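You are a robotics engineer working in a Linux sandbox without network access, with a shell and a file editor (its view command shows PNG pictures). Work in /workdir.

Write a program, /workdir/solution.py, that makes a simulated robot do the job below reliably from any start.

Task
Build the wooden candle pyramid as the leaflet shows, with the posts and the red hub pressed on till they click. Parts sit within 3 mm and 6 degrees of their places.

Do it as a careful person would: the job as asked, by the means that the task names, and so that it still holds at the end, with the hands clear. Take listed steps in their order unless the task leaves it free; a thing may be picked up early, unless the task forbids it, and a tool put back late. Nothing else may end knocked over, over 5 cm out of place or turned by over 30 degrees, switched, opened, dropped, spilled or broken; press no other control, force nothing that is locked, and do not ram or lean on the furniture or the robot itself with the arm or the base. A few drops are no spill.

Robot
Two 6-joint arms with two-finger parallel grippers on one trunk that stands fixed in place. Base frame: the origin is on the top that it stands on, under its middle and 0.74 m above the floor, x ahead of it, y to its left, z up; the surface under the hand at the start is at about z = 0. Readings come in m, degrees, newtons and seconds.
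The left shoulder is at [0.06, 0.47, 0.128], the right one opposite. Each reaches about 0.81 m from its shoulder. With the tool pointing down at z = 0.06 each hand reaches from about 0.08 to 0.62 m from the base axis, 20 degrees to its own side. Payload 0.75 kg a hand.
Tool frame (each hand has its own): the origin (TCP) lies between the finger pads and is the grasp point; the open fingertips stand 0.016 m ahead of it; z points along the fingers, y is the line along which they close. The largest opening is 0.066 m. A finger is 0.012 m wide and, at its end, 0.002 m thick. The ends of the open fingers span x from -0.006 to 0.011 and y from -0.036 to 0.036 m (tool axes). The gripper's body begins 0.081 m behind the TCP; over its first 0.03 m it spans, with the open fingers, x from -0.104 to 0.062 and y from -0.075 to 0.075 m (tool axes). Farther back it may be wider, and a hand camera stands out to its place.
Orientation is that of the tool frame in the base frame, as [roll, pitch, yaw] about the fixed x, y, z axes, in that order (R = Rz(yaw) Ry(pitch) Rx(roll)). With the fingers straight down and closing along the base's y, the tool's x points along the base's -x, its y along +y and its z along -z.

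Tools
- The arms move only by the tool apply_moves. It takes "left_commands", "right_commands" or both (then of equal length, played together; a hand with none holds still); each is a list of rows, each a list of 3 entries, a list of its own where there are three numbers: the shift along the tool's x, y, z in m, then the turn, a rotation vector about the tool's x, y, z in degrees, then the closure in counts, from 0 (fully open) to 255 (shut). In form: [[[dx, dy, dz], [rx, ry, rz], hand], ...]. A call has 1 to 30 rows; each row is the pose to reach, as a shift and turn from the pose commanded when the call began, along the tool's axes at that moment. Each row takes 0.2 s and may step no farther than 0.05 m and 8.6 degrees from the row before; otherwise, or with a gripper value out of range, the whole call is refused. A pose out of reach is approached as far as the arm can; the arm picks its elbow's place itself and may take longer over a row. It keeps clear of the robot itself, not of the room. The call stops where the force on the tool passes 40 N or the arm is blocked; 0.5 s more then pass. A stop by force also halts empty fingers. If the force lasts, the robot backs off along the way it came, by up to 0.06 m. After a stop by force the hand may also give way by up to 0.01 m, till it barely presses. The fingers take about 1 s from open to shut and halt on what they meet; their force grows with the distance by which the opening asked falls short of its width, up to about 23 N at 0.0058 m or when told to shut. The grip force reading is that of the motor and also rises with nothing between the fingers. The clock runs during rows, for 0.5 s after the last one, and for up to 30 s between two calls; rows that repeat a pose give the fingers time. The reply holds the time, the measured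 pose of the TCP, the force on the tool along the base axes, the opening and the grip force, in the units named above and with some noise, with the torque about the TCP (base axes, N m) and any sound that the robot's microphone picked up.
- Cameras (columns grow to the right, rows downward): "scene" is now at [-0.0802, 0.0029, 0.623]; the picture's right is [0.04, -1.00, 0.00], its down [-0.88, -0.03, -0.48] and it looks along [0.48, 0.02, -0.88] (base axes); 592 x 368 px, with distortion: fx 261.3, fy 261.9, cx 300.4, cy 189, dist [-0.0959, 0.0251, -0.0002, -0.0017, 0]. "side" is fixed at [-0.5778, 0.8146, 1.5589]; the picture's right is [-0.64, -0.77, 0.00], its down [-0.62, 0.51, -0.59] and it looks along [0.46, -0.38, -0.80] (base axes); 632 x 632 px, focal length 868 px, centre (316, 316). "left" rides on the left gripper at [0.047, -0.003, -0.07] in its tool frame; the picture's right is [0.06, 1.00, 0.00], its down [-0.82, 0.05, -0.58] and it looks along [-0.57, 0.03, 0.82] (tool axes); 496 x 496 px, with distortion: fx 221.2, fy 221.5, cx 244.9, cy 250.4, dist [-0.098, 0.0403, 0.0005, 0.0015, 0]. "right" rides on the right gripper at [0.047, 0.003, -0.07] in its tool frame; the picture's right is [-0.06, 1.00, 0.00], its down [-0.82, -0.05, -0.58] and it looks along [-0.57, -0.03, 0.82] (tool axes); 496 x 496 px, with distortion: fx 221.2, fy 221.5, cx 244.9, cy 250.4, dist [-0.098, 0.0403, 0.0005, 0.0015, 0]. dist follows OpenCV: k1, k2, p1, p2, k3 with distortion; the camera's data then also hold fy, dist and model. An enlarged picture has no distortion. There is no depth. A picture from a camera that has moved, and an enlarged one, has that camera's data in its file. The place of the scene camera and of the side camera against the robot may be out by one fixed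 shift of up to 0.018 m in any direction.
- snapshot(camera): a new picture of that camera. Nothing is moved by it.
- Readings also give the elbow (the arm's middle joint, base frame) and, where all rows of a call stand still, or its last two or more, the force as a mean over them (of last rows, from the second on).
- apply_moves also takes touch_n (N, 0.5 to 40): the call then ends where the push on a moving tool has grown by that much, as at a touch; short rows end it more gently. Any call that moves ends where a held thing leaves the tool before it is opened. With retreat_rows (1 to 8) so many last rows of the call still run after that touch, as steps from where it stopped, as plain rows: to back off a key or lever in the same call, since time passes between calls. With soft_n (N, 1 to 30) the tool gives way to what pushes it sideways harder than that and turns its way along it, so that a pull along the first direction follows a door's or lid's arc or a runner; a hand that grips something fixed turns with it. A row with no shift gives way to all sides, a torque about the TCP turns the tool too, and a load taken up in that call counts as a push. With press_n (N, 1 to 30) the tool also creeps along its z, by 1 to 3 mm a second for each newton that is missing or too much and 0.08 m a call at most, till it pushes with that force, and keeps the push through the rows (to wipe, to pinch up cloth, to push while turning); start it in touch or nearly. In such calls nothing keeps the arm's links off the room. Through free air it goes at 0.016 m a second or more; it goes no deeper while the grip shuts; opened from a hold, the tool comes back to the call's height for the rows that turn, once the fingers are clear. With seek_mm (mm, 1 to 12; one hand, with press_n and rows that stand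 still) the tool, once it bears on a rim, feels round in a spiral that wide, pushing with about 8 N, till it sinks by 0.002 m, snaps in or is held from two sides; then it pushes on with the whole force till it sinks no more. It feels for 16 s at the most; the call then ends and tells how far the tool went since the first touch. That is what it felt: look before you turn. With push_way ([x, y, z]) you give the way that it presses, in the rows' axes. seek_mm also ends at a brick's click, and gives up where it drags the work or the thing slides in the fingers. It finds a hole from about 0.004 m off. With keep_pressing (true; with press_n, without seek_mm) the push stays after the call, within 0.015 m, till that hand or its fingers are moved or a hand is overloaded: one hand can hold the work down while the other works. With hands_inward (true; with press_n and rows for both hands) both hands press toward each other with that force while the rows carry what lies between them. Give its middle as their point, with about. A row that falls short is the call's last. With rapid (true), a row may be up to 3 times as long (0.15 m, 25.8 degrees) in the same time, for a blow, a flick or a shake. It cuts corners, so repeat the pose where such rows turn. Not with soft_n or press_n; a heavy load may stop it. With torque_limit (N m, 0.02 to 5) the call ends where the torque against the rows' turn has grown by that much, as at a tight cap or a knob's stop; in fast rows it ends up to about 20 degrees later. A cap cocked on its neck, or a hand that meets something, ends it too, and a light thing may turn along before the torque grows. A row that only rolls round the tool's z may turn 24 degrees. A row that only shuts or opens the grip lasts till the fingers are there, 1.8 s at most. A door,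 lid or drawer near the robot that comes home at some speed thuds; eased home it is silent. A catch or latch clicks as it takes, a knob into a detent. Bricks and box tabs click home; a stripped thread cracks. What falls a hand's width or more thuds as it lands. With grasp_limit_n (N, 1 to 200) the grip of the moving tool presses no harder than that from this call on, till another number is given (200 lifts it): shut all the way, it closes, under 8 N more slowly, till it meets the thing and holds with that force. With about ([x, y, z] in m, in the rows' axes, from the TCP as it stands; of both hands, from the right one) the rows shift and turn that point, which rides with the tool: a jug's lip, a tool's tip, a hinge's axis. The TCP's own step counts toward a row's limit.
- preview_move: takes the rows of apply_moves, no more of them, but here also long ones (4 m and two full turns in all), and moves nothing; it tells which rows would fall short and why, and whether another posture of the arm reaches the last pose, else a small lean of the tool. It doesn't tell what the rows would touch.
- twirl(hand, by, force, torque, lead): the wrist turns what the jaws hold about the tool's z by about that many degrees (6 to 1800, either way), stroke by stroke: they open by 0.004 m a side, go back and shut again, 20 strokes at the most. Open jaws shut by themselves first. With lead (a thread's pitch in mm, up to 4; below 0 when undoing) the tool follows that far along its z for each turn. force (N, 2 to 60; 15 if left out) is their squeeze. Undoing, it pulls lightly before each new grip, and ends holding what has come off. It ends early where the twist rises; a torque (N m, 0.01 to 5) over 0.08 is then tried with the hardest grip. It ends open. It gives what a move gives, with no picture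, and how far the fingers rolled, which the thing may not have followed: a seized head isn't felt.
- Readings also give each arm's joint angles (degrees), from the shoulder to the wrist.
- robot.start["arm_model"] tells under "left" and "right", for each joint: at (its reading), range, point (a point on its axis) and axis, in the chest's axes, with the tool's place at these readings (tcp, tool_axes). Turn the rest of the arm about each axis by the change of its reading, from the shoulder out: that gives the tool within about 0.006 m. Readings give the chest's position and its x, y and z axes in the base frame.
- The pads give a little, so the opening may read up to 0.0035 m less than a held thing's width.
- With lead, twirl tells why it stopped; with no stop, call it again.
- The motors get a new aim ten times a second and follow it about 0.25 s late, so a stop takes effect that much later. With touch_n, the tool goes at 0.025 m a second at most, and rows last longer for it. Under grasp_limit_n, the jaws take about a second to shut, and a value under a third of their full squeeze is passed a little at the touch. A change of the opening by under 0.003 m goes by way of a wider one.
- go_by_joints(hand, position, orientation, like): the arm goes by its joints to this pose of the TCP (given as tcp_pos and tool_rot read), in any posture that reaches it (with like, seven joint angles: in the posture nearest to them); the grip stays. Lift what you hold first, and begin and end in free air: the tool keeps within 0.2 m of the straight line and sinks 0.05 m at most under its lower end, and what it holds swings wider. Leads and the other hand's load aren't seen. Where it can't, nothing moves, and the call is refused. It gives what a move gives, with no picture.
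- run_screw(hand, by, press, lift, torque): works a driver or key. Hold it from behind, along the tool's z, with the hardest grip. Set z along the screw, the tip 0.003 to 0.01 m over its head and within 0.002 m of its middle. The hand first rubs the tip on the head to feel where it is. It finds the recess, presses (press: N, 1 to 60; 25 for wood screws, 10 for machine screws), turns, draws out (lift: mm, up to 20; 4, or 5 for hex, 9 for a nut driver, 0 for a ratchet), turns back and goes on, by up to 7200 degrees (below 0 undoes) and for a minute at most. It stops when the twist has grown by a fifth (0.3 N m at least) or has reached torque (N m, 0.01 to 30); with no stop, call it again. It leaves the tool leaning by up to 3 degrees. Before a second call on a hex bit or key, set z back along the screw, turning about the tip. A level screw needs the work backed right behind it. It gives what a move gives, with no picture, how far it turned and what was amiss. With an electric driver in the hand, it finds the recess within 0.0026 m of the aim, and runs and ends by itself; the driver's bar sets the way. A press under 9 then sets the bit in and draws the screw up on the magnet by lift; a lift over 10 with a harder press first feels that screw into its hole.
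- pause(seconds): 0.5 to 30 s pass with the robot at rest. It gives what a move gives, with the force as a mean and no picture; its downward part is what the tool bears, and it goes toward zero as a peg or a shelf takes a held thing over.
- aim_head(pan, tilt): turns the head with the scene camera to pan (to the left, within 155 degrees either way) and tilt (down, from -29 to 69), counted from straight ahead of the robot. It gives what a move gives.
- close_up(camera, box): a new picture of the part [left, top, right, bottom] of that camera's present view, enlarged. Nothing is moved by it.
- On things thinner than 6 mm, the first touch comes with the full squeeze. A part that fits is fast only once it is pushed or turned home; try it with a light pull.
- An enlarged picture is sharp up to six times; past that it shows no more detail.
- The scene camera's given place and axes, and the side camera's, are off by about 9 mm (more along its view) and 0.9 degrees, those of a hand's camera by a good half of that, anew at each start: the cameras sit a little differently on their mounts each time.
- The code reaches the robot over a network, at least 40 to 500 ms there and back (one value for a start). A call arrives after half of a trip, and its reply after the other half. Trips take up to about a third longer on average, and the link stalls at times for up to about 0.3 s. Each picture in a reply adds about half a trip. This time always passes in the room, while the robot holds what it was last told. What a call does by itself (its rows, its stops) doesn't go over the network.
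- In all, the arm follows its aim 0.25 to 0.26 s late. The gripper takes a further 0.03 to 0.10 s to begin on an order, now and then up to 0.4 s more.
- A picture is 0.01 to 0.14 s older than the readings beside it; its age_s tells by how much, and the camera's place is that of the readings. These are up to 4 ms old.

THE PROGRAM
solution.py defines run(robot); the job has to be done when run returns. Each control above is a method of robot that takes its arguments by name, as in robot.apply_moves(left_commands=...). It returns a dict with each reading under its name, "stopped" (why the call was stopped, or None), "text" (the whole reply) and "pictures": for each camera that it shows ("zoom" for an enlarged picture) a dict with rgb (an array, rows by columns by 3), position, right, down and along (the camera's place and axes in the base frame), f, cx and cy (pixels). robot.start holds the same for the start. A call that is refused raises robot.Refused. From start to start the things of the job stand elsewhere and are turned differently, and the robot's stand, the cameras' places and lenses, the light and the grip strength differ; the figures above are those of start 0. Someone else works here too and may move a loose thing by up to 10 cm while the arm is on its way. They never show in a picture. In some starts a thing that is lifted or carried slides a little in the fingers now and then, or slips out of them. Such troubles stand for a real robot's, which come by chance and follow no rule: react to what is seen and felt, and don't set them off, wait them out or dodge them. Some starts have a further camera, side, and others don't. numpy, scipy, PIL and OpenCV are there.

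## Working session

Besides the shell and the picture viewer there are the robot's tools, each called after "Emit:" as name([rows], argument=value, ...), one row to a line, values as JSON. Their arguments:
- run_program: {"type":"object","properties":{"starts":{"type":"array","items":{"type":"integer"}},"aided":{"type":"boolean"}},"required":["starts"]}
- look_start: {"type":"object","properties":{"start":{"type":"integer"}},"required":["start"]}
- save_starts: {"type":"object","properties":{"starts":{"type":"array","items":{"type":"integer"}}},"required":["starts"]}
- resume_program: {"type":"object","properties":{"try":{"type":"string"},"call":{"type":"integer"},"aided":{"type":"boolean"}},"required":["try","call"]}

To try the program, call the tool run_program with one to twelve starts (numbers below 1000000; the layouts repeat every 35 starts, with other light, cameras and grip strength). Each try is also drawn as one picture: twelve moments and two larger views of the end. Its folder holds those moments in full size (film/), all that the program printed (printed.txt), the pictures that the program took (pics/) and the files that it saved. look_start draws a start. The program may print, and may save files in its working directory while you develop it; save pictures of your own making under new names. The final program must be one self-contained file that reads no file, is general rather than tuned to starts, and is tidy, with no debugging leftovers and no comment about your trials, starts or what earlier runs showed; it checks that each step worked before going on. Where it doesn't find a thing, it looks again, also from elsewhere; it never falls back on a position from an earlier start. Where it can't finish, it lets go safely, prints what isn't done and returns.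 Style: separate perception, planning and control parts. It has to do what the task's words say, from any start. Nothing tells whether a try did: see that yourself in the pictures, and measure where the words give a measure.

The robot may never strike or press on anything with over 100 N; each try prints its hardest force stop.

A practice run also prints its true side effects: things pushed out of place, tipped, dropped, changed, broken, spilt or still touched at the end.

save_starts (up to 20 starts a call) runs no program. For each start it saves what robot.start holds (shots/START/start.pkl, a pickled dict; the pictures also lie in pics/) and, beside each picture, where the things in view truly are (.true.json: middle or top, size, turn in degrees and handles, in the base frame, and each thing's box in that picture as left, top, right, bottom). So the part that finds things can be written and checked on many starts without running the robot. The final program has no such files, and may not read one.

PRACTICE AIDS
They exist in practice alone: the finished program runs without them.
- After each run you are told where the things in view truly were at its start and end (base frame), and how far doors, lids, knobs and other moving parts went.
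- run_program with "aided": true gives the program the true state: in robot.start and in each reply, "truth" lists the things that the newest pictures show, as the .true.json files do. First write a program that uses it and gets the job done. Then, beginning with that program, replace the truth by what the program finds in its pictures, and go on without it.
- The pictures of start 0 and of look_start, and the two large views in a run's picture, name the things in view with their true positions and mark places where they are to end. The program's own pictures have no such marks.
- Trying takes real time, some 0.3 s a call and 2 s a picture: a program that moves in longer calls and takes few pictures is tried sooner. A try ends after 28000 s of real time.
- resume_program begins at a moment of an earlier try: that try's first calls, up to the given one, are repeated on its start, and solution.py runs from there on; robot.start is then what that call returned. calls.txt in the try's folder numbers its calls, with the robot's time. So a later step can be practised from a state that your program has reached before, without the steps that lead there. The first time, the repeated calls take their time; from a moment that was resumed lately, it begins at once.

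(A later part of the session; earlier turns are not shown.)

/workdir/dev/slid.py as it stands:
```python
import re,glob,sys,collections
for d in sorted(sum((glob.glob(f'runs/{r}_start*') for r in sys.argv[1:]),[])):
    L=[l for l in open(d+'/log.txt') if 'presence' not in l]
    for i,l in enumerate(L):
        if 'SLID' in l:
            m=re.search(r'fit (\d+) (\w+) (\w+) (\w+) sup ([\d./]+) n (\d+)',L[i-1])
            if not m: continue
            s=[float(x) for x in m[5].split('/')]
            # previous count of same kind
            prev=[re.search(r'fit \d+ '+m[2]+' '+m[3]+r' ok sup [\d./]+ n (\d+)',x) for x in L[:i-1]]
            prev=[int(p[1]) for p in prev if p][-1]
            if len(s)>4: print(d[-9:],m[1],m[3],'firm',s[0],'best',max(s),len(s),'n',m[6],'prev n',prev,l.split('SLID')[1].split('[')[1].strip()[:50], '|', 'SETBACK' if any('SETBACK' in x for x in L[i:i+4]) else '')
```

Emit:
run_program(starts=[35024,35025,35026,35027,35028,35029,35030,35031,35032,35033,35034,35037])

```text
start 35024: the program ran to its end; ended at 850 s after 528 calls; force stops 0; side effects: none; picture: runs/048_start35024/film.png
truly, at the start (base frame, m): pyramid base middle [0.34, -0.077, 0.016], turned -90.0 degrees; turntable middle [0.511, -0.256, 0.076], turned 83.0 degrees; wooden snowman middle [0.407, -0.248, 0.025], turned 2.0 degrees; wooden snowman middle [0.163, -0.316, 0.025], turned -42.0 degrees; wooden snowman middle [0.497, -0.409, 0.025], turned 19.0 degrees; small red candle middle [0.292, -0.43, 0.028], turned 96.0 degrees; small red candle middle [0.367, -0.534, 0.028], turned 63.0 degrees; red crossbar middle [0.266, 0.141, 0.006], turned -92.0 degrees; wooden vane middle [0.263, 0.364, 0.006], turned 160.0 degrees; wooden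 vane middle [0.515, 0.28, 0.006], turned -95.0 degrees; wooden vane middle [0.353, 0.278, 0.02], turned -179.0 degrees; wooden vane middle [0.498, 0.108, 0.006], turned 155.0 degrees; wooden vane middle [0.145, 0.096, 0.006], turned -140.0 degrees; wooden vane middle [0.159, 0.258, 0.006], turned 89.0 degrees; turned post middle [0.196, -0.233, 0.061], turned -119.0 degrees; turned post middle [0.394, -0.44, 0.061], turned -100.0 degrees
truly, at the end (base frame, m): pyramid base middle [0.34, -0.077, 0.016], turned -90.0 degrees; turntable middle [0.34, -0.077, 0.095], turned 39.0 degrees; wooden snowman middle [0.306, -0.082, 0.052], turned -97.0 degrees; wooden snowman middle [0.361, -0.103, 0.052], turned -21.0 degrees; wooden snowman middle [0.353, -0.045, 0.052], turned -49.0 degrees; small red candle middle [0.258, -0.077, 0.046], turned 151.0 degrees; small red candle middle [0.422, -0.076, 0.046], turned 116.0 degrees; red crossbar middle [0.34, -0.077, 0.127], turned -90.0 degrees; wooden vane middle [0.317, -0.139, 0.174], turned -110.0 degrees; wooden vane middle [0.297, -0.026, 0.174], turned 130.0 degrees; wooden vane middle [0.274, -0.089, 0.175], turned -170.0 degrees; wooden vane middle [0.382, -0.128, 0.175], turned -50.0 degrees; wooden vane middle [0.363, -0.015, 0.174], turned 70.0 degrees; wooden vane middle [0.405, -0.066, 0.175], turned 10.0 degrees; turned post middle [0.339, -0.003, 0.077], turned -116.0 degrees; turned post middle [0.34, -0.151, 0.077], turned -55.0 degrees
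The pyramid is built.

start 35025: the program ran to its end; ended at 1274 s after 821 calls; force stops 0; side effects: none; picture: runs/048_start35025/film.png
truly, at the start (base frame, m): pyramid base middle [0.34, 0.023, 0.016], turned -90.0 degrees; turntable middle [0.546, -0.171, 0.076], turned -41.0 degrees; wooden snowman middle [0.137, -0.005, 0.025], turned -92.0 degrees; wooden snowman middle [0.358, -0.217, 0.025], turned -180.0 degrees; wooden snowman middle [0.299, -0.12, 0.025], turned -53.0 degrees; small red candle middle [0.239, -0.225, 0.028], turned -112.0 degrees; small red candle middle [0.55, -0.453, 0.028], turned 146.0 degrees; red crossbar middle [0.272, 0.365, 0.006], turned -92.0 degrees; wooden vane middle [0.425, 0.538, 0.006], turned -177.0 degrees; wooden vane middle [0.35, 0.312, 0.006], turned -77.0 degrees; wooden vane middle [0.336, 0.187, 0.006], turned -160.0 degrees; wooden vane middle [0.482, 0.174, 0.006], turned 18.0 degrees; wooden vane middle [0.52, 0.002, 0.006], turned -91.0 degrees; wooden vane middle [0.495, 0.31, 0.006], turned -116.0 degrees; turned post middle [0.303, -0.206, 0.061], turned -96.0 degrees; turned post middle [0.446, -0.372, 0.061], turned -88.0 degrees
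truly, at the end (base frame, m): pyramid base middle [0.34, 0.023, 0.016], turned -90.0 degrees; turntable middle [0.34, 0.024, 0.095], turned 137.0 degrees; wooden snowman middle [0.363, 0.049, 0.052], turned 28.0 degrees; wooden snowman middle [0.307, 0.031, 0.052], turned -1.0 degrees; wooden snowman middle [0.351, -0.009, 0.052], turned 85.0 degrees; small red candle middle [0.422, 0.024, 0.046], turned -124.0 degrees; small red candle middle [0.259, 0.023, 0.046], turned -141.0 degrees; red crossbar middle [0.341, 0.024, 0.127], turned -90.0 degrees; wooden vane middle [0.326, -0.041, 0.174], turned -102.0 degrees; wooden vane middle [0.389, -0.021, 0.174], turned -42.0 degrees; wooden vane middle [0.354, 0.089, 0.174], turned 78.0 degrees; wooden vane middle [0.291, 0.068, 0.174], turned 138.0 degrees; wooden vane middle [0.277, 0.003, 0.174], turned -162.0 degrees; wooden vane middle [0.403, 0.044, 0.174], turned 18.0 degrees; turned post middle [0.34, 0.097, 0.077], turned -95.0 degrees; turned post middle [0.34, -0.051, 0.077], turned -43.0 degrees
Setback: the right arm has no free way
Setback: the candle has turned in the fingers
Setback: the candle would not go in
Setback: the candle did not go home
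The pyramid is built.

start 35026: the program ran to its end; ended at 1027 s after 610 calls; force stops 0; side effects: none; picture: runs/048_start35026/film.png
truly, at the start (base frame, m): pyramid base middle [0.256, -0.097, 0.016], turned -82.0 degrees; turntable middle [0.499, -0.201, 0.076], turned -94.0 degrees; wooden snowman middle [0.196, -0.377, 0.025], turned -41.0 degrees; wooden snowman middle [0.367, -0.353, 0.025], turned -72.0 degrees; wooden snowman middle [0.187, -0.266, 0.025], turned 91.0 degrees; small red candle middle [0.079, -0.231, 0.028], turned -23.0 degrees; small red candle middle [0.558, -0.443, 0.028], turned -156.0 degrees; red crossbar middle [0.088, 0.128, 0.006], turned -175.0 degrees; wooden vane middle [0.457, 0.406, 0.006], turned -115.0 degrees; wooden vane middle [0.32, 0.293, 0.02], turned -180.0 degrees; wooden vane middle [0.32, 0.243, 0.02], turned -180.0 degrees; wooden vane middle [0.427, 0.259, 0.006], turned -101.0 degrees; wooden vane middle [0.291, 0.125, 0.006], turned 68.0 degrees; wooden vane middle [0.041, 0.248, 0.006], turned 169.0 degrees; turned post middle [0.233, -0.294, 0.061], turned -86.0 degrees; turned post middle [0.377, -0.429, 0.061], turned -50.0 degrees
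truly, at the end (base frame, m): pyramid base middle [0.256, -0.097, 0.016], turned -82.0 degrees; turntable middle [0.256, -0.097, 0.095], turned -2.0 degrees; wooden snowman middle [0.286, -0.081, 0.052], turned 76.0 degrees; wooden snowman middle [0.254, -0.131, 0.052], turned 75.0 degrees; wooden snowman middle [0.227, -0.078, 0.052], turned 54.0 degrees; small red candle middle [0.337, -0.086, 0.046], turned -71.0 degrees; small red candle middle [0.175, -0.108, 0.046], turned -93.0 degrees; red crossbar middle [0.255, -0.097, 0.127], turned 98.0 degrees; wooden vane middle [0.322, -0.097, 0.174], turned -1.0 degrees; wooden vane middle [0.223, -0.039, 0.175], turned 119.0 degrees; wooden vane middle [0.19, -0.096, 0.174], turned 179.0 degrees; wooden vane middle [0.29, -0.04, 0.175], turned 59.0 degrees; wooden vane middle [0.289, -0.154, 0.175], turned -61.0 degrees; wooden vane middle [0.222, -0.154, 0.174], turned -121.0 degrees; turned post middle [0.266, -0.17, 0.077], turned -79.0 degrees; turned post middle [0.246, -0.024, 0.077], turned 20.0 degrees
Setback: the turntable is not where it was
Setback: the turntable has turned in the fingers
The pyramid is built.

start 35027: the program ran to its end; ended at 929 s after 573 calls; force stops 0; side effects: none; picture: runs/048_start35027/film.png
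truly, at the start (base frame, m): pyramid base middle [0.219, -0.121, 0.016], turned -98.0 degrees; turntable middle [0.469, -0.293, 0.076], turned -58.0 degrees; wooden snowman middle [0.24, -0.288, 0.025], turned 107.0 degrees; wooden snowman middle [0.316, -0.332, 0.025], turned 30.0 degrees; wooden snowman middle [0.379, -0.099, 0.025], turned -35.0 degrees; small red candle middle [0.19, -0.622, 0.028], turned -160.0 degrees; small red candle middle [0.175, -0.328, 0.028], turned 142.0 degrees; red crossbar middle [0.025, 0.305, 0.006], turned -103.0 degrees; wooden vane middle [0.339, 0.445, 0.006], turned -6.0 degrees; wooden vane middle [0.216, 0.275, 0.02], turned -178.0 degrees; wooden vane middle [0.37, 0.314, 0.006], turned -98.0 degrees; wooden vane middle [0.215, 0.185, 0.006], turned 86.0 degrees; wooden vane middle [0.129, 0.119, 0.006], turned -93.0 degrees; wooden vane middle [0.34, 0.105, 0.006], turned 82.0 degrees; turned post middle [0.102, -0.306, 0.061], turned -88.0 degrees; turned post middle [0.307, -0.438, 0.061], turned -127.0 degrees
truly, at the end (base frame, m): pyramid base middle [0.219, -0.121, 0.016], turned -98.0 degrees; turntable middle [0.219, -0.121, 0.095], turned 143.0 degrees; wooden snowman middle [0.185, -0.118, 0.052], turned 147.0 degrees; wooden snowman middle [0.239, -0.094, 0.052], turned 7.0 degrees; wooden snowman middle [0.233, -0.153, 0.052], turned 170.0 degrees; small red candle middle [0.301, -0.132, 0.046], turned 47.0 degrees; small red candle middle [0.138, -0.11, 0.046], turned 58.0 degrees; red crossbar middle [0.219, -0.122, 0.127], turned 82.0 degrees; wooden vane middle [0.272, -0.162, 0.174], turned -37.0 degrees; wooden vane middle [0.281, -0.096, 0.174], turned 23.0 degrees; wooden vane middle [0.21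, -0.187, 0.175], turned -97.0 degrees; wooden vane middle [0.158, -0.147, 0.175], turned -157.0 degrees; wooden vane middle [0.167, -0.081, 0.174], turned 143.0 degrees; wooden vane middle [0.228, -0.056, 0.174], turned 83.0 degrees; turned post middle [0.229, -0.048, 0.077], turned 12.0 degrees; turned post middle [0.209, -0.194, 0.077], turned -73.0 degrees
The pyramid is built.

start 35028: the program ran to its end; ended at 1097 s after 576 calls; force stops 0; side effects: none; picture: runs/048_start35028/film.png
truly, at the start (base frame, m): pyramid base middle [0.216, 0.035, 0.016], turned -86.0 degrees; turntable middle [0.413, -0.134, 0.076], turned -159.0 degrees; wooden snowman middle [0.049, -0.083, 0.025], turned 33.0 degrees; wooden snowman middle [0.097, -0.261, 0.025], turned 19.0 degrees; wooden snowman middle [0.153, -0.286, 0.025], turned 29.0 degrees; small red candle middle [-0.038, -0.295, 0.028], turned 162.0 degrees; small red candle middle [0.148, -0.124, 0.028], turned 149.0 degrees; red crossbar middle [0.053, 0.16, 0.006], turned -85.0 degrees; wooden vane middle [0.135, 0.328, 0.006], turned -163.0 degrees; wooden vane middle [0.269, 0.393, 0.02], turned -180.0 degrees; wooden vane middle [0.391, 0.462, 0.006], turned 99.0 degrees; wooden vane middle [0.269, 0.293, 0.02], turned -180.0 degrees; wooden vane middle [0.407, 0.312, 0.006], turned 69.0 degrees; wooden vane middle [0.396, 0.092, 0.006], turned 104.0 degrees; turned post middle [0.202, -0.156, 0.061], turned -98.0 degrees; turned post middle [0.388, -0.274, 0.061], turned -76.0 degrees
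truly, at the end (base frame, m): pyramid base middle [0.216, 0.035, 0.016], turned -86.0 degrees; turntable middle [0.216, 0.036, 0.095], turned 99.0 degrees; wooden snowman middle [0.203, 0.004, 0.052], turned -69.0 degrees; wooden snowman middle [0.194, 0.062, 0.052], turned -3.0 degrees; wooden snowman middle [0.249, 0.04, 0.052], turned -87.0 degrees; small red candle middle [0.298, 0.041, 0.046], turned -129.0 degrees; small red candle middle [0.134, 0.03, 0.046], turned 164.0 degrees; red crossbar middle [0.215, 0.035, 0.127], turned -86.0 degrees; wooden vane middle [0.276, 0.063, 0.174], turned 24.0 degrees; wooden vane middle [0.209, -0.03, 0.175], turned -96.0 degrees; wooden vane middle [0.162, 0.074, 0.174], turned 144.0 degrees; wooden vane middle [0.269, -0.003, 0.174], turned -36.0 degrees; wooden vane middle [0.222, 0.102, 0.174], turned 84.0 degrees; wooden vane middle [0.155, 0.008, 0.175], turned -156.0 degrees; turned post middle [0.211, 0.109, 0.077], turned -95.0 degrees; turned post middle [0.221, -0.038, 0.077], turned -28.0 degrees
The pyramid is built.

start 35029: the program ran to its end; ended at 939 s after 561 calls; force stops 0; side effects: none; picture: runs/048_start35029/film.png
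truly, at the start (base frame, m): pyramid base middle [0.385, 0.027, 0.016], turned 83.0 degrees; turntable middle [0.619, -0.142, 0.076], turned -40.0 degrees; wooden snowman middle [0.499, -0.308, 0.025], turned 88.0 degrees; wooden snowman middle [0.293, -0.237, 0.025], turned -121.0 degrees; wooden snowman middle [0.304, -0.34, 0.025], turned 49.0 degrees; small red candle middle [0.507, -0.358, 0.028], turned 126.0 degrees; small red candle middle [0.121, -0.286, 0.028], turned 26.0 degrees; red crossbar middle [0.146, 0.181, 0.006], turned 109.0 degrees; wooden vane middle [0.247, 0.275, 0.006], turned -83.0 degrees; wooden vane middle [0.487, 0.255, 0.006], turned 128.0 degrees; wooden vane middle [0.319, 0.37, 0.006], turned 77.0 degrees; wooden vane middle [0.306, 0.542, 0.006], turned 72.0 degrees; wooden vane middle [0.369, 0.243, 0.02], turned -180.0 degrees; wooden vane middle [0.37, 0.193, 0.02], turned -180.0 degrees; turned post middle [0.401, -0.246, 0.061], turned -97.0 degrees; turned post middle [0.455, -0.406, 0.061], turned -122.0 degrees
truly, at the end (base frame, m): pyramid base middle [0.386, 0.028, 0.016], turned 83.0 degrees; turntable middle [0.386, 0.028, 0.095], turned 120.0 degrees; wooden snowman middle [0.415, 0.045, 0.052], turned 11.0 degrees; wooden snowman middle [0.386, -0.006, 0.052], turned 72.0 degrees; wooden snowman middle [0.356, 0.045, 0.052], turned -14.0 degrees; small red candle middle [0.305, 0.038, 0.046], turned 170.0 degrees; small red candle middle [0.467, 0.018, 0.046], turned 161.0 degrees; red crossbar middle [0.386, 0.028, 0.127], turned 83.0 degrees; wooden vane middle [0.443, -0.005, 0.175], turned -30.0 degrees; wooden vane middle [0.386, -0.038, 0.174], turned -90.0 degrees; wooden vane middle [0.385, 0.094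, 0.175], turned 90.0 degrees; wooden vane middle [0.328, 0.061, 0.174], turned 150.0 degrees; wooden vane middle [0.443, 0.061, 0.175], turned 30.0 degrees; wooden vane middle [0.328, -0.006, 0.174], turned -150.0 degrees; turned post middle [0.377, -0.046, 0.077], turned -75.0 degrees; turned post middle [0.395, 0.101, 0.077], turned -39.0 degrees
The pyramid is built.

start 35030: the program ran to its end; ended at 935 s after 588 calls; force stops 0; side effects: none; picture: runs/048_start35030/film.png
truly, at the start (base frame, m): pyramid base middle [0.328, 0.007, 0.016], turned -96.0 degrees; turntable middle [0.439, -0.255, 0.076], turned -82.0 degrees; wooden snowman middle [0.527, -0.272, 0.025], turned -154.0 degrees; wooden snowman middle [0.225, -0.152, 0.025], turned -12.0 degrees; wooden snowman middle [0.293, -0.311, 0.025], turned 116.0 degrees; small red candle middle [0.44, -0.456, 0.028], turned 104.0 degrees; small red candle middle [0.183, 0.051, 0.028], turned -10.0 degrees; red crossbar middle [0.142, 0.215, 0.006], turned 1.0 degrees; wooden vane middle [0.401, 0.547, 0.006], turned 21.0 degrees; wooden vane middle [0.369, 0.393, 0.02], turned 180.0 degrees; wooden vane middle [0.252, 0.398, 0.006], turned -59.0 degrees; wooden vane middle [0.316, 0.275, 0.006], turned 151.0 degrees; wooden vane middle [0.492, 0.322, 0.006], turned 132.0 degrees; wooden vane middle [0.19, 0.273, 0.006], turned 140.0 degrees; turned post middle [0.438, -0.164, 0.061], turned -62.0 degrees; turned post middle [0.387, -0.373, 0.061], turned -57.0 degrees
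truly, at the end (base frame, m): pyramid base middle [0.328, 0.007, 0.016], turned -96.0 degrees; turntable middle [0.328, 0.007, 0.095], turned -134.0 degrees; wooden snowman middle [0.303, 0.031, 0.052], turned -154.0 degrees; wooden snowman middle [0.36, 0.016, 0.052], turned -72.0 degrees; wooden snowman middle [0.319, -0.026, 0.052], turned -175.0 degrees; small red candle middle [0.409, -0.002, 0.046], turned 137.0 degrees; small red candle middle [0.246, 0.016, 0.046], turned -19.0 degrees; red crossbar middle [0.327, 0.007, 0.127], turned -96.0 degrees; wooden vane middle [0.327, 0.074, 0.174], turned 91.0 degrees; wooden vane middle [0.271, -0.027, 0.175], turned -149.0 degrees; wooden vane middle [0.385, -0.025, 0.174], turned -29.0 degrees; wooden vane middle [0.385, 0.041, 0.174], turned 31.0 degrees; wooden vane middle [0.269, 0.039, 0.175], turned 151.0 degrees; wooden vane middle [0.329, -0.059, 0.174], turned -89.0 degrees; turned post middle [0.32, -0.067, 0.077], turned -54.0 degrees; turned post middle [0.336, 0.081, 0.077], turned 27.0 degrees
The pyramid is built.

start 35031: the program ran to its end; ended at 1031 s after 610 calls; force stops 0; side effects: none; picture: runs/048_start35031/film.png
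truly, at the start (base frame, m): pyramid base middle [0.355, -0.088, 0.016], turned 164.0 degrees; turntable middle [0.367, -0.303, 0.076], turned 162.0 degrees; wooden snowman middle [0.212, -0.45, 0.025], turned -28.0 degrees; wooden snowman middle [0.13, -0.094, 0.025], turned 138.0 degrees; wooden snowman middle [0.272, -0.493, 0.025], turned 63.0 degrees; small red candle middle [0.46, -0.28, 0.028], turned -152.0 degrees; small red candle middle [0.554, -0.264, 0.028], turned -124.0 degrees; red crossbar middle [0.196, 0.271, 0.006], turned 87.0 degrees; wooden vane middle [0.305, 0.366, 0.02], turned -177.0 degrees; wooden vane middle [0.45, 0.205, 0.006], turned -70.0 degrees; wooden vane middle [0.459, 0.363, 0.006], turned -117.0 degrees; wooden vane middle [0.312, 0.217, 0.02], turned -177.0 degrees; wooden vane middle [0.314, 0.167, 0.02], turned -177.0 degrees; wooden vane middle [0.056, 0.145, 0.006], turned -122.0 degrees; turned post middle [0.273, -0.251, 0.061], turned -82.0 degrees; turned post middle [0.307, -0.397, 0.061], turned -82.0 degrees
truly, at the end (base frame, m): pyramid base middle [0.355, -0.088, 0.016], turned 164.0 degrees; turntable middle [0.355, -0.088, 0.095], turned -75.0 degrees; wooden snowman middle [0.363, -0.055, 0.052], turned 169.0 degrees; wooden snowman middle [0.322, -0.098, 0.052], turned -43.0 degrees; wooden snowman middle [0.379, -0.112, 0.052], turned 165.0 degrees; small red candle middle [0.377, -0.01, 0.046], turned -143.0 degrees; small red candle middle [0.332, -0.167, 0.046], turned -101.0 degrees; red crossbar middle [0.355, -0.088, 0.127], turned 164.0 degrees; wooden vane middle [0.29, -0.105, 0.175], turned -165.0 degrees; wooden vane middle [0.372, -0.024, 0.175], turned 75.0 degrees; wooden vane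 middle [0.308, -0.041, 0.175], turned 135.0 degrees; wooden vane middle [0.337, -0.152, 0.174], turned -105.0 degrees; wooden vane middle [0.402, -0.135, 0.174], turned -45.0 degrees; wooden vane middle [0.419, -0.071, 0.174], turned 15.0 degrees; turned post middle [0.284, -0.068, 0.077], turned -70.0 degrees; turned post middle [0.426, -0.108, 0.077], turned -83.0 degrees
The pyramid is built.

start 35032: the program ran to its end; ended at 881 s after 576 calls; force stops 0; side effects: none; picture: runs/048_start35032/film.png
truly, at the start (base frame, m): pyramid base middle [0.351, 0.04, 0.016], turned -91.0 degrees; turntable middle [0.426, -0.189, 0.076], turned -143.0 degrees; wooden snowman middle [0.499, 0.044, 0.025], turned -107.0 degrees; wooden snowman middle [0.132, -0.315, 0.025], turned 33.0 degrees; wooden snowman middle [0.476, -0.337, 0.025], turned 71.0 degrees; small red candle middle [0.313, -0.458, 0.028], turned 177.0 degrees; small red candle middle [0.318, -0.295, 0.028], turned -121.0 degrees; red crossbar middle [0.114, 0.183, 0.006], turned 2.0 degrees; wooden vane middle [0.303, 0.455, 0.006], turned 151.0 degrees; wooden vane middle [0.478, 0.379, 0.006], turned 114.0 degrees; wooden vane middle [0.088, 0.311, 0.006], turned 114.0 degrees; wooden vane middle [0.37, 0.293, 0.02], turned -180.0 degrees; wooden vane middle [0.37, 0.243, 0.02], turned 180.0 degrees; wooden vane middle [0.5, 0.216, 0.006], turned -153.0 degrees; turned post middle [0.275, -0.154, 0.061], turned -76.0 degrees; turned post middle [0.374, -0.388, 0.061], turned -74.0 degrees
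truly, at the end (base frame, m): pyramid base middle [0.351, 0.04, 0.016], turned -91.0 degrees; turntable middle [0.351, 0.041, 0.095], turned 173.0 degrees; wooden snowman middle [0.356, 0.074, 0.052], turned 143.0 degrees; wooden snowman middle [0.378, 0.02, 0.052], turned -87.0 degrees; wooden snowman middle [0.319, 0.028, 0.052], turned 102.0 degrees; small red candle middle [0.433, 0.039, 0.046], turned 6.0 degrees; small red candle middle [0.27, 0.042, 0.046], turned -98.0 degrees; red crossbar middle [0.351, 0.04, 0.127], turned -91.0 degrees; wooden vane middle [0.289, 0.065, 0.175], turned 158.0 degrees; wooden vane middle [0.342, 0.106, 0.174], turned 98.0 degrees; wooden vane middle [0.299, 0.0, 0.175], turned -142.0 degrees; wooden vane middle [0.403, 0.081, 0.174], turned 38.0 degrees; wooden vane middle [0.413, 0.016, 0.174], turned -22.0 degrees; wooden vane middle [0.361, -0.025, 0.175], turned -82.0 degrees; turned post middle [0.35, -0.034, 0.077], turned -77.0 degrees; turned post middle [0.353, 0.114, 0.077], turned 16.0 degrees
The pyramid is built.

start 35033: the program ran to its end; ended at 990 s after 645 calls; force stops 0; side effects: none; picture: runs/048_start35033/film.png
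truly, at the start (base frame, m): pyramid base middle [0.267, -0.141, 0.016], turned -174.0 degrees; turntable middle [0.521, -0.247, 0.076], turned 145.0 degrees; wooden snowman middle [0.229, -0.356, 0.025], turned -30.0 degrees; wooden snowman middle [0.552, -0.449, 0.025], turned -124.0 degrees; wooden snowman middle [0.201, -0.419, 0.025], turned -134.0 degrees; small red candle middle [0.391, -0.392, 0.028], turned 141.0 degrees; small red candle middle [0.312, -0.342, 0.028], turned -80.0 degrees; red crossbar middle [0.181, 0.298, 0.006], turned 155.0 degrees; wooden vane middle [0.287, 0.451, 0.006], turned 138.0 degrees; wooden vane middle [0.369, 0.293, 0.02], turned 180.0 degrees; wooden vane middle [0.485, -0.013, 0.006], turned 154.0 degrees; wooden vane middle [0.302, 0.164, 0.006], turned 74.0 degrees; wooden vane middle [0.491, 0.144, 0.006], turned 101.0 degrees; wooden vane middle [0.205, 0.131, 0.006], turned 100.0 degrees; turned post middle [0.314, -0.295, 0.061], turned -109.0 degrees; turned post middle [0.435, -0.475, 0.061], turned -78.0 degrees
truly, at the end (base frame, m): pyramid base middle [0.267, -0.141, 0.016], turned -174.0 degrees; turntable middle [0.266, -0.141, 0.095], turned -118.0 degrees; wooden snowman middle [0.268, -0.175, 0.052], turned 93.0 degrees; wooden snowman middle [0.295, -0.122, 0.052], turned 103.0 degrees; wooden snowman middle [0.236, -0.126, 0.052], turned 49.0 degrees; small red candle middle [0.276, -0.223, 0.046], turned -173.0 degrees; small red candle middle [0.258, -0.059, 0.046], turned -37.0 degrees; red crossbar middle [0.267, -0.141, 0.127], turned 6.0 degrees; wooden vane middle [0.282, -0.077, 0.175], turned 76.0 degrees; wooden vane middle [0.251, -0.206, 0.174], turned -103.0 degrees; wooden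 vane middle [0.314, -0.187, 0.174], turned -43.0 degrees; wooden vane middle [0.203, -0.16, 0.175], turned -164.0 degrees; wooden vane middle [0.218, -0.095, 0.175], turned 136.0 degrees; wooden vane middle [0.33, -0.122, 0.174], turned 16.0 degrees; turned post middle [0.193, -0.149, 0.077], turned -73.0 degrees; turned post middle [0.34, -0.133, 0.077], turned -43.0 degrees
The pyramid is built.

start 35034: the program ran to its end; ended at 892 s after 621 calls; force stops 0; side effects: none; picture: runs/048_start35034/film.png
truly, at the start (base frame, m): pyramid base middle [0.273, -0.004, 0.016], turned -3.0 degrees; turntable middle [0.375, -0.228, 0.076], turned -29.0 degrees; wooden snowman middle [0.212, -0.15, 0.025], turned -123.0 degrees; wooden snowman middle [0.126, -0.09, 0.025], turned -173.0 degrees; wooden snowman middle [0.559, -0.327, 0.025], turned -55.0 degrees; small red candle middle [0.141, -0.29, 0.028], turned 142.0 degrees; small red candle middle [0.555, -0.24, 0.028], turned 106.0 degrees; red crossbar middle [0.12, 0.15, 0.006], turned -180.0 degrees; wooden vane middle [0.248, 0.495, 0.006], turned -7.0 degrees; wooden vane middle [0.235, 0.354, 0.006], turned -100.0 degrees; wooden vane middle [0.461, 0.0, 0.006], turned -126.0 degrees; wooden vane middle [0.183, 0.227, 0.006], turned 133.0 degrees; wooden vane middle [0.316, 0.159, 0.006], turned -31.0 degrees; wooden vane middle [0.46, 0.248, 0.006], turned -70.0 degrees; turned post middle [0.214, -0.236, 0.061], turned -104.0 degrees; turned post middle [0.366, -0.424, 0.061], turned -118.0 degrees
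truly, at the end (base frame, m): pyramid base middle [0.273, -0.004, 0.016], turned -3.0 degrees; turntable middle [0.273, -0.004, 0.095], turned 125.0 degrees; wooden snowman middle [0.277, -0.038, 0.052], turned 32.0 degrees; wooden snowman middle [0.301, 0.016, 0.052], turned 147.0 degrees; wooden snowman middle [0.242, 0.01, 0.052], turned -171.0 degrees; small red candle middle [0.277, 0.078, 0.046], turned -46.0 degrees; small red candle middle [0.269, -0.086, 0.046], turned 143.0 degrees; red crossbar middle [0.274, -0.004, 0.127], turned 177.0 degrees; wooden vane middle [0.285, 0.061, 0.175], turned 80.0 degrees; wooden vane middle [0.336, 0.019, 0.174], turned 20.0 degrees; wooden vane middle [0.262, -0.069, 0.174], turned -100.0 degrees; wooden vane middle [0.324, -0.047, 0.174], turned -40.0 degrees; wooden vane middle [0.222, 0.038, 0.174], turned 140.0 degrees; wooden vane middle [0.211, -0.027, 0.174], turned -160.0 degrees; turned post middle [0.199, -0.001, 0.077], turned -47.0 degrees; turned post middle [0.347, -0.008, 0.077], turned -48.0 degrees
Setback: the post has turned in the fingers
The pyramid is built.

start 35037: the program ran to its end; ended at 974 s after 637 calls; force stops 0; side effects: none; picture: runs/048_start35037/film.png
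truly, at the start (base frame, m): pyramid base middle [0.341, -0.004, 0.016], turned -91.0 degrees; turntable middle [0.487, -0.293, 0.076], turned -91.0 degrees; wooden snowman middle [0.165, -0.036, 0.025], turned 133.0 degrees; wooden snowman middle [0.406, -0.15, 0.025], turned -46.0 degrees; wooden snowman middle [0.233, -0.337, 0.025], turned 131.0 degrees; small red candle middle [0.271, -0.145, 0.028], turned -17.0 degrees; small red candle middle [0.288, -0.253, 0.028], turned -54.0 degrees; red crossbar middle [0.147, 0.309, 0.006], turned 122.0 degrees; wooden vane middle [0.311, 0.346, 0.006], turned -91.0 degrees; wooden vane middle [0.493, 0.364, 0.006], turned -94.0 degrees; wooden vane middle [0.532, 0.04, 0.006], turned -103.0 degrees; wooden vane middle [0.502, 0.234, 0.006], turned -21.0 degrees; wooden vane middle [0.293, 0.179, 0.006], turned -171.0 degrees; wooden vane middle [0.137, 0.104, 0.006], turned -137.0 degrees; turned post middle [0.32, -0.205, 0.061], turned -114.0 degrees; turned post middle [0.333, -0.363, 0.061], turned -67.0 degrees
truly, at the end (base frame, m): pyramid base middle [0.341, -0.004, 0.016], turned -91.0 degrees; turntable middle [0.341, -0.004, 0.095], turned -165.0 degrees; wooden snowman middle [0.332, 0.029, 0.052], turned 147.0 degrees; wooden snowman middle [0.316, -0.028, 0.052], turned -133.0 degrees; wooden snowman middle [0.374, -0.013, 0.052], turned 25.0 degrees; small red candle middle [0.423, -0.005, 0.046], turned -37.0 degrees; small red candle middle [0.259, -0.003, 0.046], turned -135.0 degrees; red crossbar middle [0.34, -0.004, 0.127], turned 89.0 degrees; wooden vane middle [0.398, 0.03, 0.174], turned 31.0 degrees; wooden vane middle [0.284, -0.038, 0.175], turned -149.0 degrees; wooden vane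 middle [0.34, 0.063, 0.174], turned 91.0 degrees; wooden vane middle [0.399, -0.036, 0.174], turned -29.0 degrees; wooden vane middle [0.342, -0.07, 0.174], turned -89.0 degrees; wooden vane middle [0.283, 0.028, 0.175], turned 151.0 degrees; turned post middle [0.34, -0.078, 0.077], turned -101.0 degrees; turned post middle [0.342, 0.07, 0.077], turned -143.0 degrees
Setback: the candle has turned in the fingers
The pyramid is built.
```

```bash
cd /workdir && ls && ls runs | tail -15 && grep -c CHALLENGE runs/048_*/log.txt; wc -l src/*.py solution.py; cat build.sh
```

```text
bak
build.sh
data
dev
pics
runs
shots
solution.py
src
start0
047_start35021
047_start35022
047_start35023
048_start35024
048_start35025
048_start35026
048_start35027
048_start35028
048_start35029
048_start35030
048_start35031
048_start35032
048_start35033
048_start35034
048_start35037
runs/048_start35024/log.txt:2
runs/048_start35025/log.txt:4
runs/048_start35026/log.txt:3
runs/048_start35027/log.txt:6
runs/048_start35028/log.txt:2
runs/048_start35029/log.txt:3
runs/048_start35030/log.txt:3
runs/048_start35031/log.txt:2
runs/048_start35032/log.txt:1
runs/048_start35033/log.txt:2
runs/048_start35034/log.txt:1
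runs/048_start35037/log.txt:2
   122 src/a_geometry.py
   149 src/b_solids.py
   200 src/c_parts.py
   212 src/d_vision.py
    72 src/e_arm.py
   218 src/f_belief.py
   215 src/g_eyes.py
   244 src/h_survey.py
   155 src/j_space.py
   398 src/k_plan.py
   198 src/m_control.py
   275 src/n_skills.py
   176 src/o_job.py
  2772 solution.py
  5406 total
#!/bin/bash
# build.sh [dev] : concatenates src/*.py (and the tracing, for dev) into solution.py
cd /workdir; cat src/*.py > solution.py
[ "$1" = dev ] && cat dev/trace.py >> solution.py
python -m py_compile solution.py && wc -l solution.py; rm -rf __pycache__
```

```bash
cd /workdir && grep CHALLENGE runs/048_*/log.txt | cut -c1-260; python dev/slid.py 048 2>&1 | tail -40
```

```text
runs/048_start35024/log.txt:[166|249]   presence CHALLENGE 0.69 x 256 -> 0.93 x 260 True next fit 68 [-0.33 -0.01  0.38 -0.65  1.32 -1.69]
runs/048_start35024/log.txt:[435|675]   presence CHALLENGE 0.64 x 109 -> 0.95 x 106 True next fit 177 [-1.29  0.95 -0.72 -0.55 -0.33 -0.79]
runs/048_start35025/log.txt:[112|181]   presence CHALLENGE 0.60 x 228 -> 0.72 x 228 True next fit 42 [-0.35  0.84 -0.8  -0.5  -0.44 -1.07]
runs/048_start35025/log.txt:[200|339]   presence CHALLENGE 0.61 x 221 -> 0.77 x 220 True next fit 76 [-0.08  0.12 -0.05 -0.69  0.87  0.03]
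runs/048_start35025/log.txt:[302|501]   presence CHALLENGE 0.56 x 231 -> 0.80 x 231 True next fit 111 [-0.48  1.91 -2.08 -0.88 -0.34 -0.49]
runs/048_start35025/log.txt:[719|1094]   presence CHALLENGE 0.71 x 117 -> 0.86 x 120 True next fit 283 [ 0.02  0.4   0.06 -0.02 -0.47  0.07]
runs/048_start35026/log.txt:[294|484]   presence CHALLENGE 0.63 x 233 -> 0.78 x 234 True next fit 118 [ 0.64  1.18 -1.48 -0.12 -0.15  0.68]
runs/048_start35026/log.txt:[464|771]   presence CHALLENGE 0.67 x 102 -> 0.85 x 102 True next fit 185 [0.14 0.09 0.56 0.67 2.03 0.2 ]
runs/048_start35026/log.txt:[508|854]   presence CHALLENGE 0.51 x 109 -> 0.86 x 111 True next fit 201 [-1.1   0.06 -0.3  -0.34  2.94  0.54]
runs/048_start35027/log.txt:[133|200]   presence CHALLENGE 0.70 x 260 -> 0.91 x 260 True next fit 49 [ 0.22  0.38  1.22  2.12 -0.   -0.01]
runs/048_start35027/log.txt:[258|406]   presence CHALLENGE 0.62 x 159 -> 0.94 x 156 True next fit 92 [-0.61  0.24 -0.61  1.62  0.27  0.09]
runs/048_start35027/log.txt:[290|461]   presence CHALLENGE 0.68 x 191 -> 0.98 x 195 True next fit 102 [ 1.11 -0.01 -2.25 -0.29  2.29  0.03]
runs/048_start35027/log.txt:[421|677]   presence CHALLENGE 0.66 x 105 -> 0.85 x 98 True next fit 153 [ 0.65  0.23  0.9   0.91  2.21 -0.27]
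runs/048_start35027/log.txt:[474|765]   presence CHALLENGE 0.60 x 148 -> 0.83 x 146 True next fit 174 [0.52 0.09 0.15 0.07 0.35 0.06]
runs/048_start35027/log.txt:[521|844]   presence CHALLENGE 0.61 x 107 -> 0.91 x 106 True next fit 190 [-0.22 -0.45 -0.16  0.21 -0.54 -0.03]
runs/048_start35028/log.txt:[69|122]   presence CHALLENGE 0.70 x 259 -> 0.92 x 259 True next fit 27 [ 0.54 -0.62  0.05 -0.59 -0.53 -0.22]
runs/048_start35028/log.txt:[100|190]   presence CHALLENGE 0.63 x 242 -> 0.86 x 242 True next fit 42 [-0.25 -0.21  0.57 -0.93  1.36  0.05]
runs/048_start35029/log.txt:[92|147]   presence CHALLENGE 0.57 x 259 -> 0.82 x 259 True next fit 38 [-0.1   0.12  0.26  1.52 -0.24  0.35]
runs/048_start35029/log.txt:[116|187]   presence CHALLENGE 0.63 x 215 -> 0.87 x 216 True next fit 49 [ 0.45 -0.13  0.43 -0.45 -1.79  0.06]
runs/048_start35029/log.txt:[250|406]   presence CHALLENGE 0.68 x 158 -> 0.84 x 112 False next fit 99 [-0.04 -0.06 -0.78  1.63  2.66 -0.32]
runs/048_start35030/log.txt:[72|107]   presence CHALLENGE 0.55 x 259 -> 0.88 x 260 True next fit 27 [-0.9   0.54  0.03  0.67  1.08 -0.04]
runs/048_start35030/log.txt:[200|338]   presence CHALLENGE 0.60 x 215 -> 0.79 x 216 True next fit 72 [-0.17  0.3   0.62  1.88  0.38 -0.01]
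runs/048_start35030/log.txt:[372|597]   presence CHALLENGE 0.63 x 237 -> 0.89 x 238 True next fit 130 [-0.14  0.59 -1.2  -0.38  0.03  0.08]
runs/048_start35031/log.txt:[272|457]   presence CHALLENGE 0.62 x 44 -> 0.76 x 31 False next fit 101 [ 2.88  1.39 -3.29 -0.87  1.16 -0.43]
runs/048_start35031/log.txt:[338|571]   presence CHALLENGE 0.62 x 225 -> 0.90 x 226 True next fit 128 [-0.91 -0.   -1.28  0.16 -0.29 -0.13]
runs/048_start35032/log.txt:[123|187]   presence CHALLENGE 0.59 x 256 -> 0.82 x 254 True next fit 49 [-0.21  0.41  0.63  1.65  0.15 -0.19]
runs/048_start35033/log.txt:[105|150]   presence CHALLENGE 0.50 x 260 -> 0.78 x 258 True next fit 42 [0.13 0.11 0.33 1.54 0.09 0.02]
runs/048_start35033/log.txt:[253|368]   presence CHALLENGE 0.60 x 42 -> 0.74 x 32 False next fit 102 [ 3.77  1.17 -3.42 -0.21  0.6   0.04]
runs/048_start35034/log.txt:[464|636]   presence CHALLENGE 0.68 x 178 -> 0.96 x 177 True next fit 209 [ 0.74 -0.38 -0.24  0.37  0.45  0.66]
runs/048_start35037/log.txt:[329|490]   presence CHALLENGE 0.86 x 142 -> 1.00 x 143 True next fit 134 [ 1.56  0.1  -0.37  0.11  1.23  0.13]
runs/048_start35037/log.txt:[398|586]   presence CHALLENGE 0.51 x 218 -> 0.95 x 221 True next fit 160 [-1.07 -0.3  -3.12  0.35 -0.13 -0.11]
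tart35024 204 vane firm 0.45 best 0.76 11 n 121 prev n 175 -2.44 -0.    0.77  0.05 12.    0.23] | 
tart35027 153 vane firm 0.66 best 0.85 11 n 98 prev n 136 -1.95 -0.    1.1   0.03 12.    0.07] | 
tart35034 106 post firm 0.35 best 0.86 11 n 176 prev n 225 -7.25 -1.95 -2.76  0.    0.    0.  ] | 
tart35034 121 post firm 0.45 best 0.87 11 n 209 prev n 194 10.42   2.8    1.19   3.12 -11.59  -0.03] | 
```

```bash
cd /workdir && cat runs/048_start35025/printed.txt | head -50; cat src/g_eyes.py
```

```text
Setback: the right arm has no free way
Setback: the candle has turned in the fingers
Setback: the candle would not go in
Setback: the candle did not go home
The pyramid is built.


# ======================================================================================
# Perception: taking pictures and measuring known things in them
# ======================================================================================

def camera_frame(picture):
    left, _, right = np.linalg.svd(np.c_[picture['right'], picture['down'], picture['along']])
    return pose(left @ right, 1000 * np.array(picture['position']))


class Camera(Body):
    def __init__(self, belief, name, picture):
        super().__init__(belief)
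        self.name, self.palette = name, Palette(picture['rgb'], 3.5 if name in SIDES else 4.2)
        self.size = np.array(picture['rgb'].shape[1::-1])
        self.lens = np.array([[picture['f'], 0, picture['cx']], [0, picture.get('fy', picture['f']), picture['cy']], [0, 0, 1]])
        self.distortion = np.array(picture.get('dist', np.zeros(5)), float)

    def box_round(self, points, margin, zoom=6):
        """The part of the picture, in its proportions, that shows these points of the world."""
        seen = carry(inverse(self.world()), points)
        seen = np.c_[np.clip(seen[:, :2] / seen[:, 2:].clip(10), -1.3, 1.3), np.ones(len(seen))]
        pixels = cv2.projectPoints(seen, np.zeros(3), np.zeros(3), self.lens, self.distortion)[0][:, 0]
        low, high = np.clip(pixels.min(0) - margin, 0, self.size), np.clip(pixels.max(0) + margin, 0, self.size)
        size = self.size * np.clip(((high - low) / self.size).max(), min(1 / zoom, 1), 1)
        corner = np.clip((low + high - size) / 2, 0, self.size - size)
        return [int(value) for value in (*corner, *(corner + size))]


class Eyes:
    """Measures things with the cameras and corrects the belief."""

    FINEST, CLEAR, BEYOND_DOUBT = 0.2, 0.72, 0.87

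    def __init__(self, rig, scene):
        self.rig, self.belief, self.scene = rig, rig.belief, scene

    def take(self, camera, box):
        picture = self.rig.call('close_up', camera=camera.name, box=box)['pictures']['zoom']
        if camera.name in self.rig.hands:
            self.rig.hands[camera.name].follow(camera_frame(picture) @ inverse(camera.link))
        else:
            camera.link = camera_frame(picture)
        return View(picture, camera.palette)

    def frame(self, camera, bodies, slack=0):
        """A close-up of these things, with room for the doubt about them."""
        points = np.vstack([carry(body.world(), body.kind.cloud) for body in bodies])
        zoom = 6
        for body in bodies:
            frame, spread, _ = self.belief.between(camera, body)
            scale = norm(carry(frame, body.kind.solid.bounds()[0])) / camera.lens[0, 0]
            slack = max(slack, 2.5 * np.sqrt(np.diag(spread)[:3].max()) / scale)
            zoom = min(zoom, scale / self.FINEST)
        return self.take(camera, camera.box_round(points, 8 + slack, zoom))

    def others(self, camera, *without):
        """All else that may show or hide something, in the camera's frame."""
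        hand, eye = self.rig.hands.get(camera.name), inverse(camera.world())
        shapes = self.scene.shapes(hand, *without) + (hand.shapes()[:1] if hand else [])
        return [(solid, eye @ frame) for solid, frame in shapes]

    def is_hidden(self, camera, view, body):
        frame = self.belief.between(camera, body)[0]
        return len(Outline(view, body.kind.solid, frame, self.others(camera, body)).points) < 30

    def fit(self, camera, view, body, change=np.eye(4)):
        """The best fit near where the thing is believed to be after this change."""
        prior, spread, _ = self.belief.between(camera, body)
        steps = adjoint(inverse(change))
        prior, spread = prior @ change, steps @ spread @ steps.T + Belief.MODEL_ERROR
        sight = (view, body.kind.solid, self.others(camera, body))
        best = Fit([sight], prior, spread)
        start = best_shift(sight, prior, spread)
        if norm(start[:3, 3] - best.frame[:3, 3]) > 1.5:
            best = max(best, Fit([sight], prior, spread, start), key=Fit.merit)
        best.change = change
        return best

    def challenge(self, camera, view, body, fit, slack, changes):
        """Tries these changes with more doubt about the thing. The doubt stays only if one of them beats the fit."""
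        firm = self.belief.spread.copy()
        body.loosen(*slack)
        rival = max((self.fit(camera, view, body, change) for change in changes), key=Fit.merit)
        if rival.beats(fit):
            return rival
        self.belief.spread = firm
        return fit

    def measure(self, camera, view, body, changes=(np.eye(4),), further=()):
        """Fits the thing after one of these changes or, if that is unclear, of the further ones. None if it is not there.

        The crossbar's long edges fit however far it is shifted along them, so such shifts are tried too."""
        fit = max((self.fit(camera, view, body, change) for change in changes), key=Fit.merit)
        if fit.support < self.CLEAR and body.slack is not None:
            fit = self.challenge(camera, view, body, fit, body.slack, (*changes, *further))
        if body.kind is CROSSBAR and 0.2 < fit.support < self.BEYOND_DOUBT:
            shifts = [fit.change @ shift(x) for x in range(-90, 91, 6)]
            fit = self.challenge(camera, view, body, fit, ((2.5, 0.5, 0.5, 0.5, 1, 0.5), body.frame), shifts)
        if not fit.trusted():
            return None
        body.change(fit.change)
        self.belief.learn(camera, body, fit.frame, fit.information, fit.pull)
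        return fit

    def look(self, camera, body):
        """Takes a picture of a thing and measures it; if it rides round on another, that one first."""
        if not self.scene.rides(body):
            return self.measure(camera, self.frame(camera, [body]), body)
        self.scene.right_rotor()
        view = self.frame(camera, [body, body.parent])
        self.measure_turning(camera, view, body.parent)
        return self.measure(camera, view, body)

    def glance(self, camera, bodies):
        """Takes in what one picture shows clearly of these things."""
        view = self.frame(camera, bodies)
        for body in bodies:
            fit = self.fit(camera, view, body)
            if fit.trusted() and fit.support > self.CLEAR:
                self.belief.learn(camera, body, fit.frame, fit.information, fit.pull)

    def measure_turning(self, camera, view, body):
        """Measures a thing that may have turned about its axis by any angle."""
        prior, frame = self.belief.between(camera, body)[0], self.fit(camera, view, body).frame
        missed = [thing.kind for thing in self.scene.lost() if body.parent]
        seats = [seat for seat in self.scene.seats
                 if seat.parent is body and seat.kind in RIDERS and (seat.part or seat.kind in missed)]
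        dial = Dial(view, body.kind, frame @ spin(-difference(prior, frame)[5]), self.others(camera, *self.scene.family(body)))
        angle, lead = dial.read(seats)
        body.change(spin(angle))
        body.loosen((0.1, 0.1, 0.1, 0.2, 0.2, 3 if lead > 20 else 10))
        return self.measure(camera, view, body)

    def find_mount(self, hand):
        """Finds where the camera sits on the hand from the fingers, seen at two openings."""
        sights = []
        for gap in (26, 56):
            hand.set_gap(gap)
            view = self.take(hand.camera, [int(side) for side in hand.camera.size.take([0, 1, 0, 1]) * (0.22, 0.2, 0.78, 0.76)])
            sights.append((view, make_fingers(hand.gap, False), ()))
        prior = start = inverse(hand.camera.link)
        for reach, step, width in ((18, 2, 6), (2, 0.5, 3)):
            offsets = grid(*[np.arange(-reach, reach + step, step)] * 3)
            scores = sum(Outline(view, solid, start).scan(offsets, width) for view, solid, _ in sights)
            start = moved(start, offsets[scores.argmax()])
        fit = Fit(sights, prior, np.diag(np.square([7, 7, 7, 0.6, 0.6, 0.6])), start)
        if fit.support > 0.45:
            hand.camera.put(hand, prior @ inverse(fit.frame), (0.15, 0.15, 0.2, 0.1, 0.1, 0.1))
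        return fit.support > 0.45

    def gauge(self, camera, base):
        """Measures the base while the camera's place is much in doubt. Its round rim fits at any turn, so many are tried."""
        view = self.frame(camera, [base])
        start, sight = self.fit(camera, view, base).frame, (view, BASE.solid, self.others(camera, base))
        prior, spread, _ = self.belief.between(camera, base)
        fit = max((Fit([sight], prior, 4 ** 2 * spread, start @ spin(turn)) for turn in range(-10, 11, 2)), key=Fit.merit)
        if fit.trusted() and fit.support > self.CLEAR and fit.surprise < 7 / 4:
            self.belief.learn(camera, base, fit.frame, fit.information, fit.pull)
            return fit
        return self.measure(camera, view, base)


class Dial:
    """Finds how far a thing has turned about its axis, by drawing it at every angle and comparing the colours.

    Evidence is the area, in square mm, by which a drawing agrees better with the picture."""

    ANGLES = np.arange(0, 360, 3)

    def __init__(self, view, kind, frame, others):
        self.view, self.kind, self.frame, self.others = view, kind, frame, others

    def evidence(self, kind, local, angles, backdrop):
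        """For each angle: what is gained by drawing a thing at this place, turned so, over the backdrop."""
        view, points = self.view, carry(local, kind.cloud)
        middle = Z * (points[:, 2].min() + points[:, 2].max()) / 2
        radius, middle = np.linalg.norm(points - middle, axis=1).max(), carry(self.frame, middle)
        stride = max(1.0, view.focal / norm(middle) * min(radius / 50, 2))
        pixels = grid(*(np.arange(2, size - 2, stride) for size in view.size))
        pixels = pixels[np.linalg.norm(np.cross(view.rays(pixels), middle), axis=1) < radius]
        rays = view.rays(pixels)
        depth, stuff = cast_all(backdrop, rays)[:2]
        before, gains = view.like(stuff, pixels), []
        for angle in angles:
            far, material = cast_all([(kind.solid, self.frame @ spin(angle) @ local)], rays)[:2]
            gains.append((view.like(material, pixels) - before)[far < depth].sum())
        return np.array(gains) * (stride * norm(middle) / view.focal) ** 2

    def read(self, seats):
        """The likeliest angle, given that these seats are or may be filled, and its lead over the average."""
        scores = self.evidence(self.kind, np.eye(4), self.ANGLES[self.ANGLES < self.kind.period], self.others)
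        scores = np.resize(scores, len(self.ANGLES))
        if seats:
            local = spin(-yaw_of(seats[0].frame)) @ seats[0].frame
            rider = self.evidence(seats[0].kind, local, self.ANGLES, self.others + [(self.kind.solid, self.frame)])
            for seat in seats:
                scores += np.roll(rider.clip(-100 if seat.part else 0), -round(yaw_of(seat.frame) / 3))
        best = (scores - 0.3 * np.abs(wrap(self.ANGLES))).argmax()
        return wrap(self.ANGLES[best]), scores[best] - scores.mean()


def best_shift(sight, frame, spread):
    """The frame, shifted within its doubt to where the colours along the outline agree best."""
    view, solid, others = sight
    outline = Outline(view, solid, frame, others)
    sizes, axes = np.linalg.eigh(frame[:3, :3] @ spread[:3, :3] @ frame[:3, :3].T)
    middle, radius = solid.bounds()
    middle = carry(frame, middle)
    across = np.maximum(np.linalg.norm(np.cross(axes.T, unit(middle)), axis=1), radius / norm(middle))
    stride = max(1.5 * outline.scale, (np.sqrt(sizes.clip(0)) * across).max() / 6)
    counts = (3 * np.sqrt(sizes.clip(0)) * across / stride).astype(int)
    offsets = grid(*(np.arange(-count, count + 1) for count in counts)) * (stride / across) @ axes.T
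    return moved(frame, offsets[outline.scan(offsets, max(2, stride / outline.scale)).argmax()])
```

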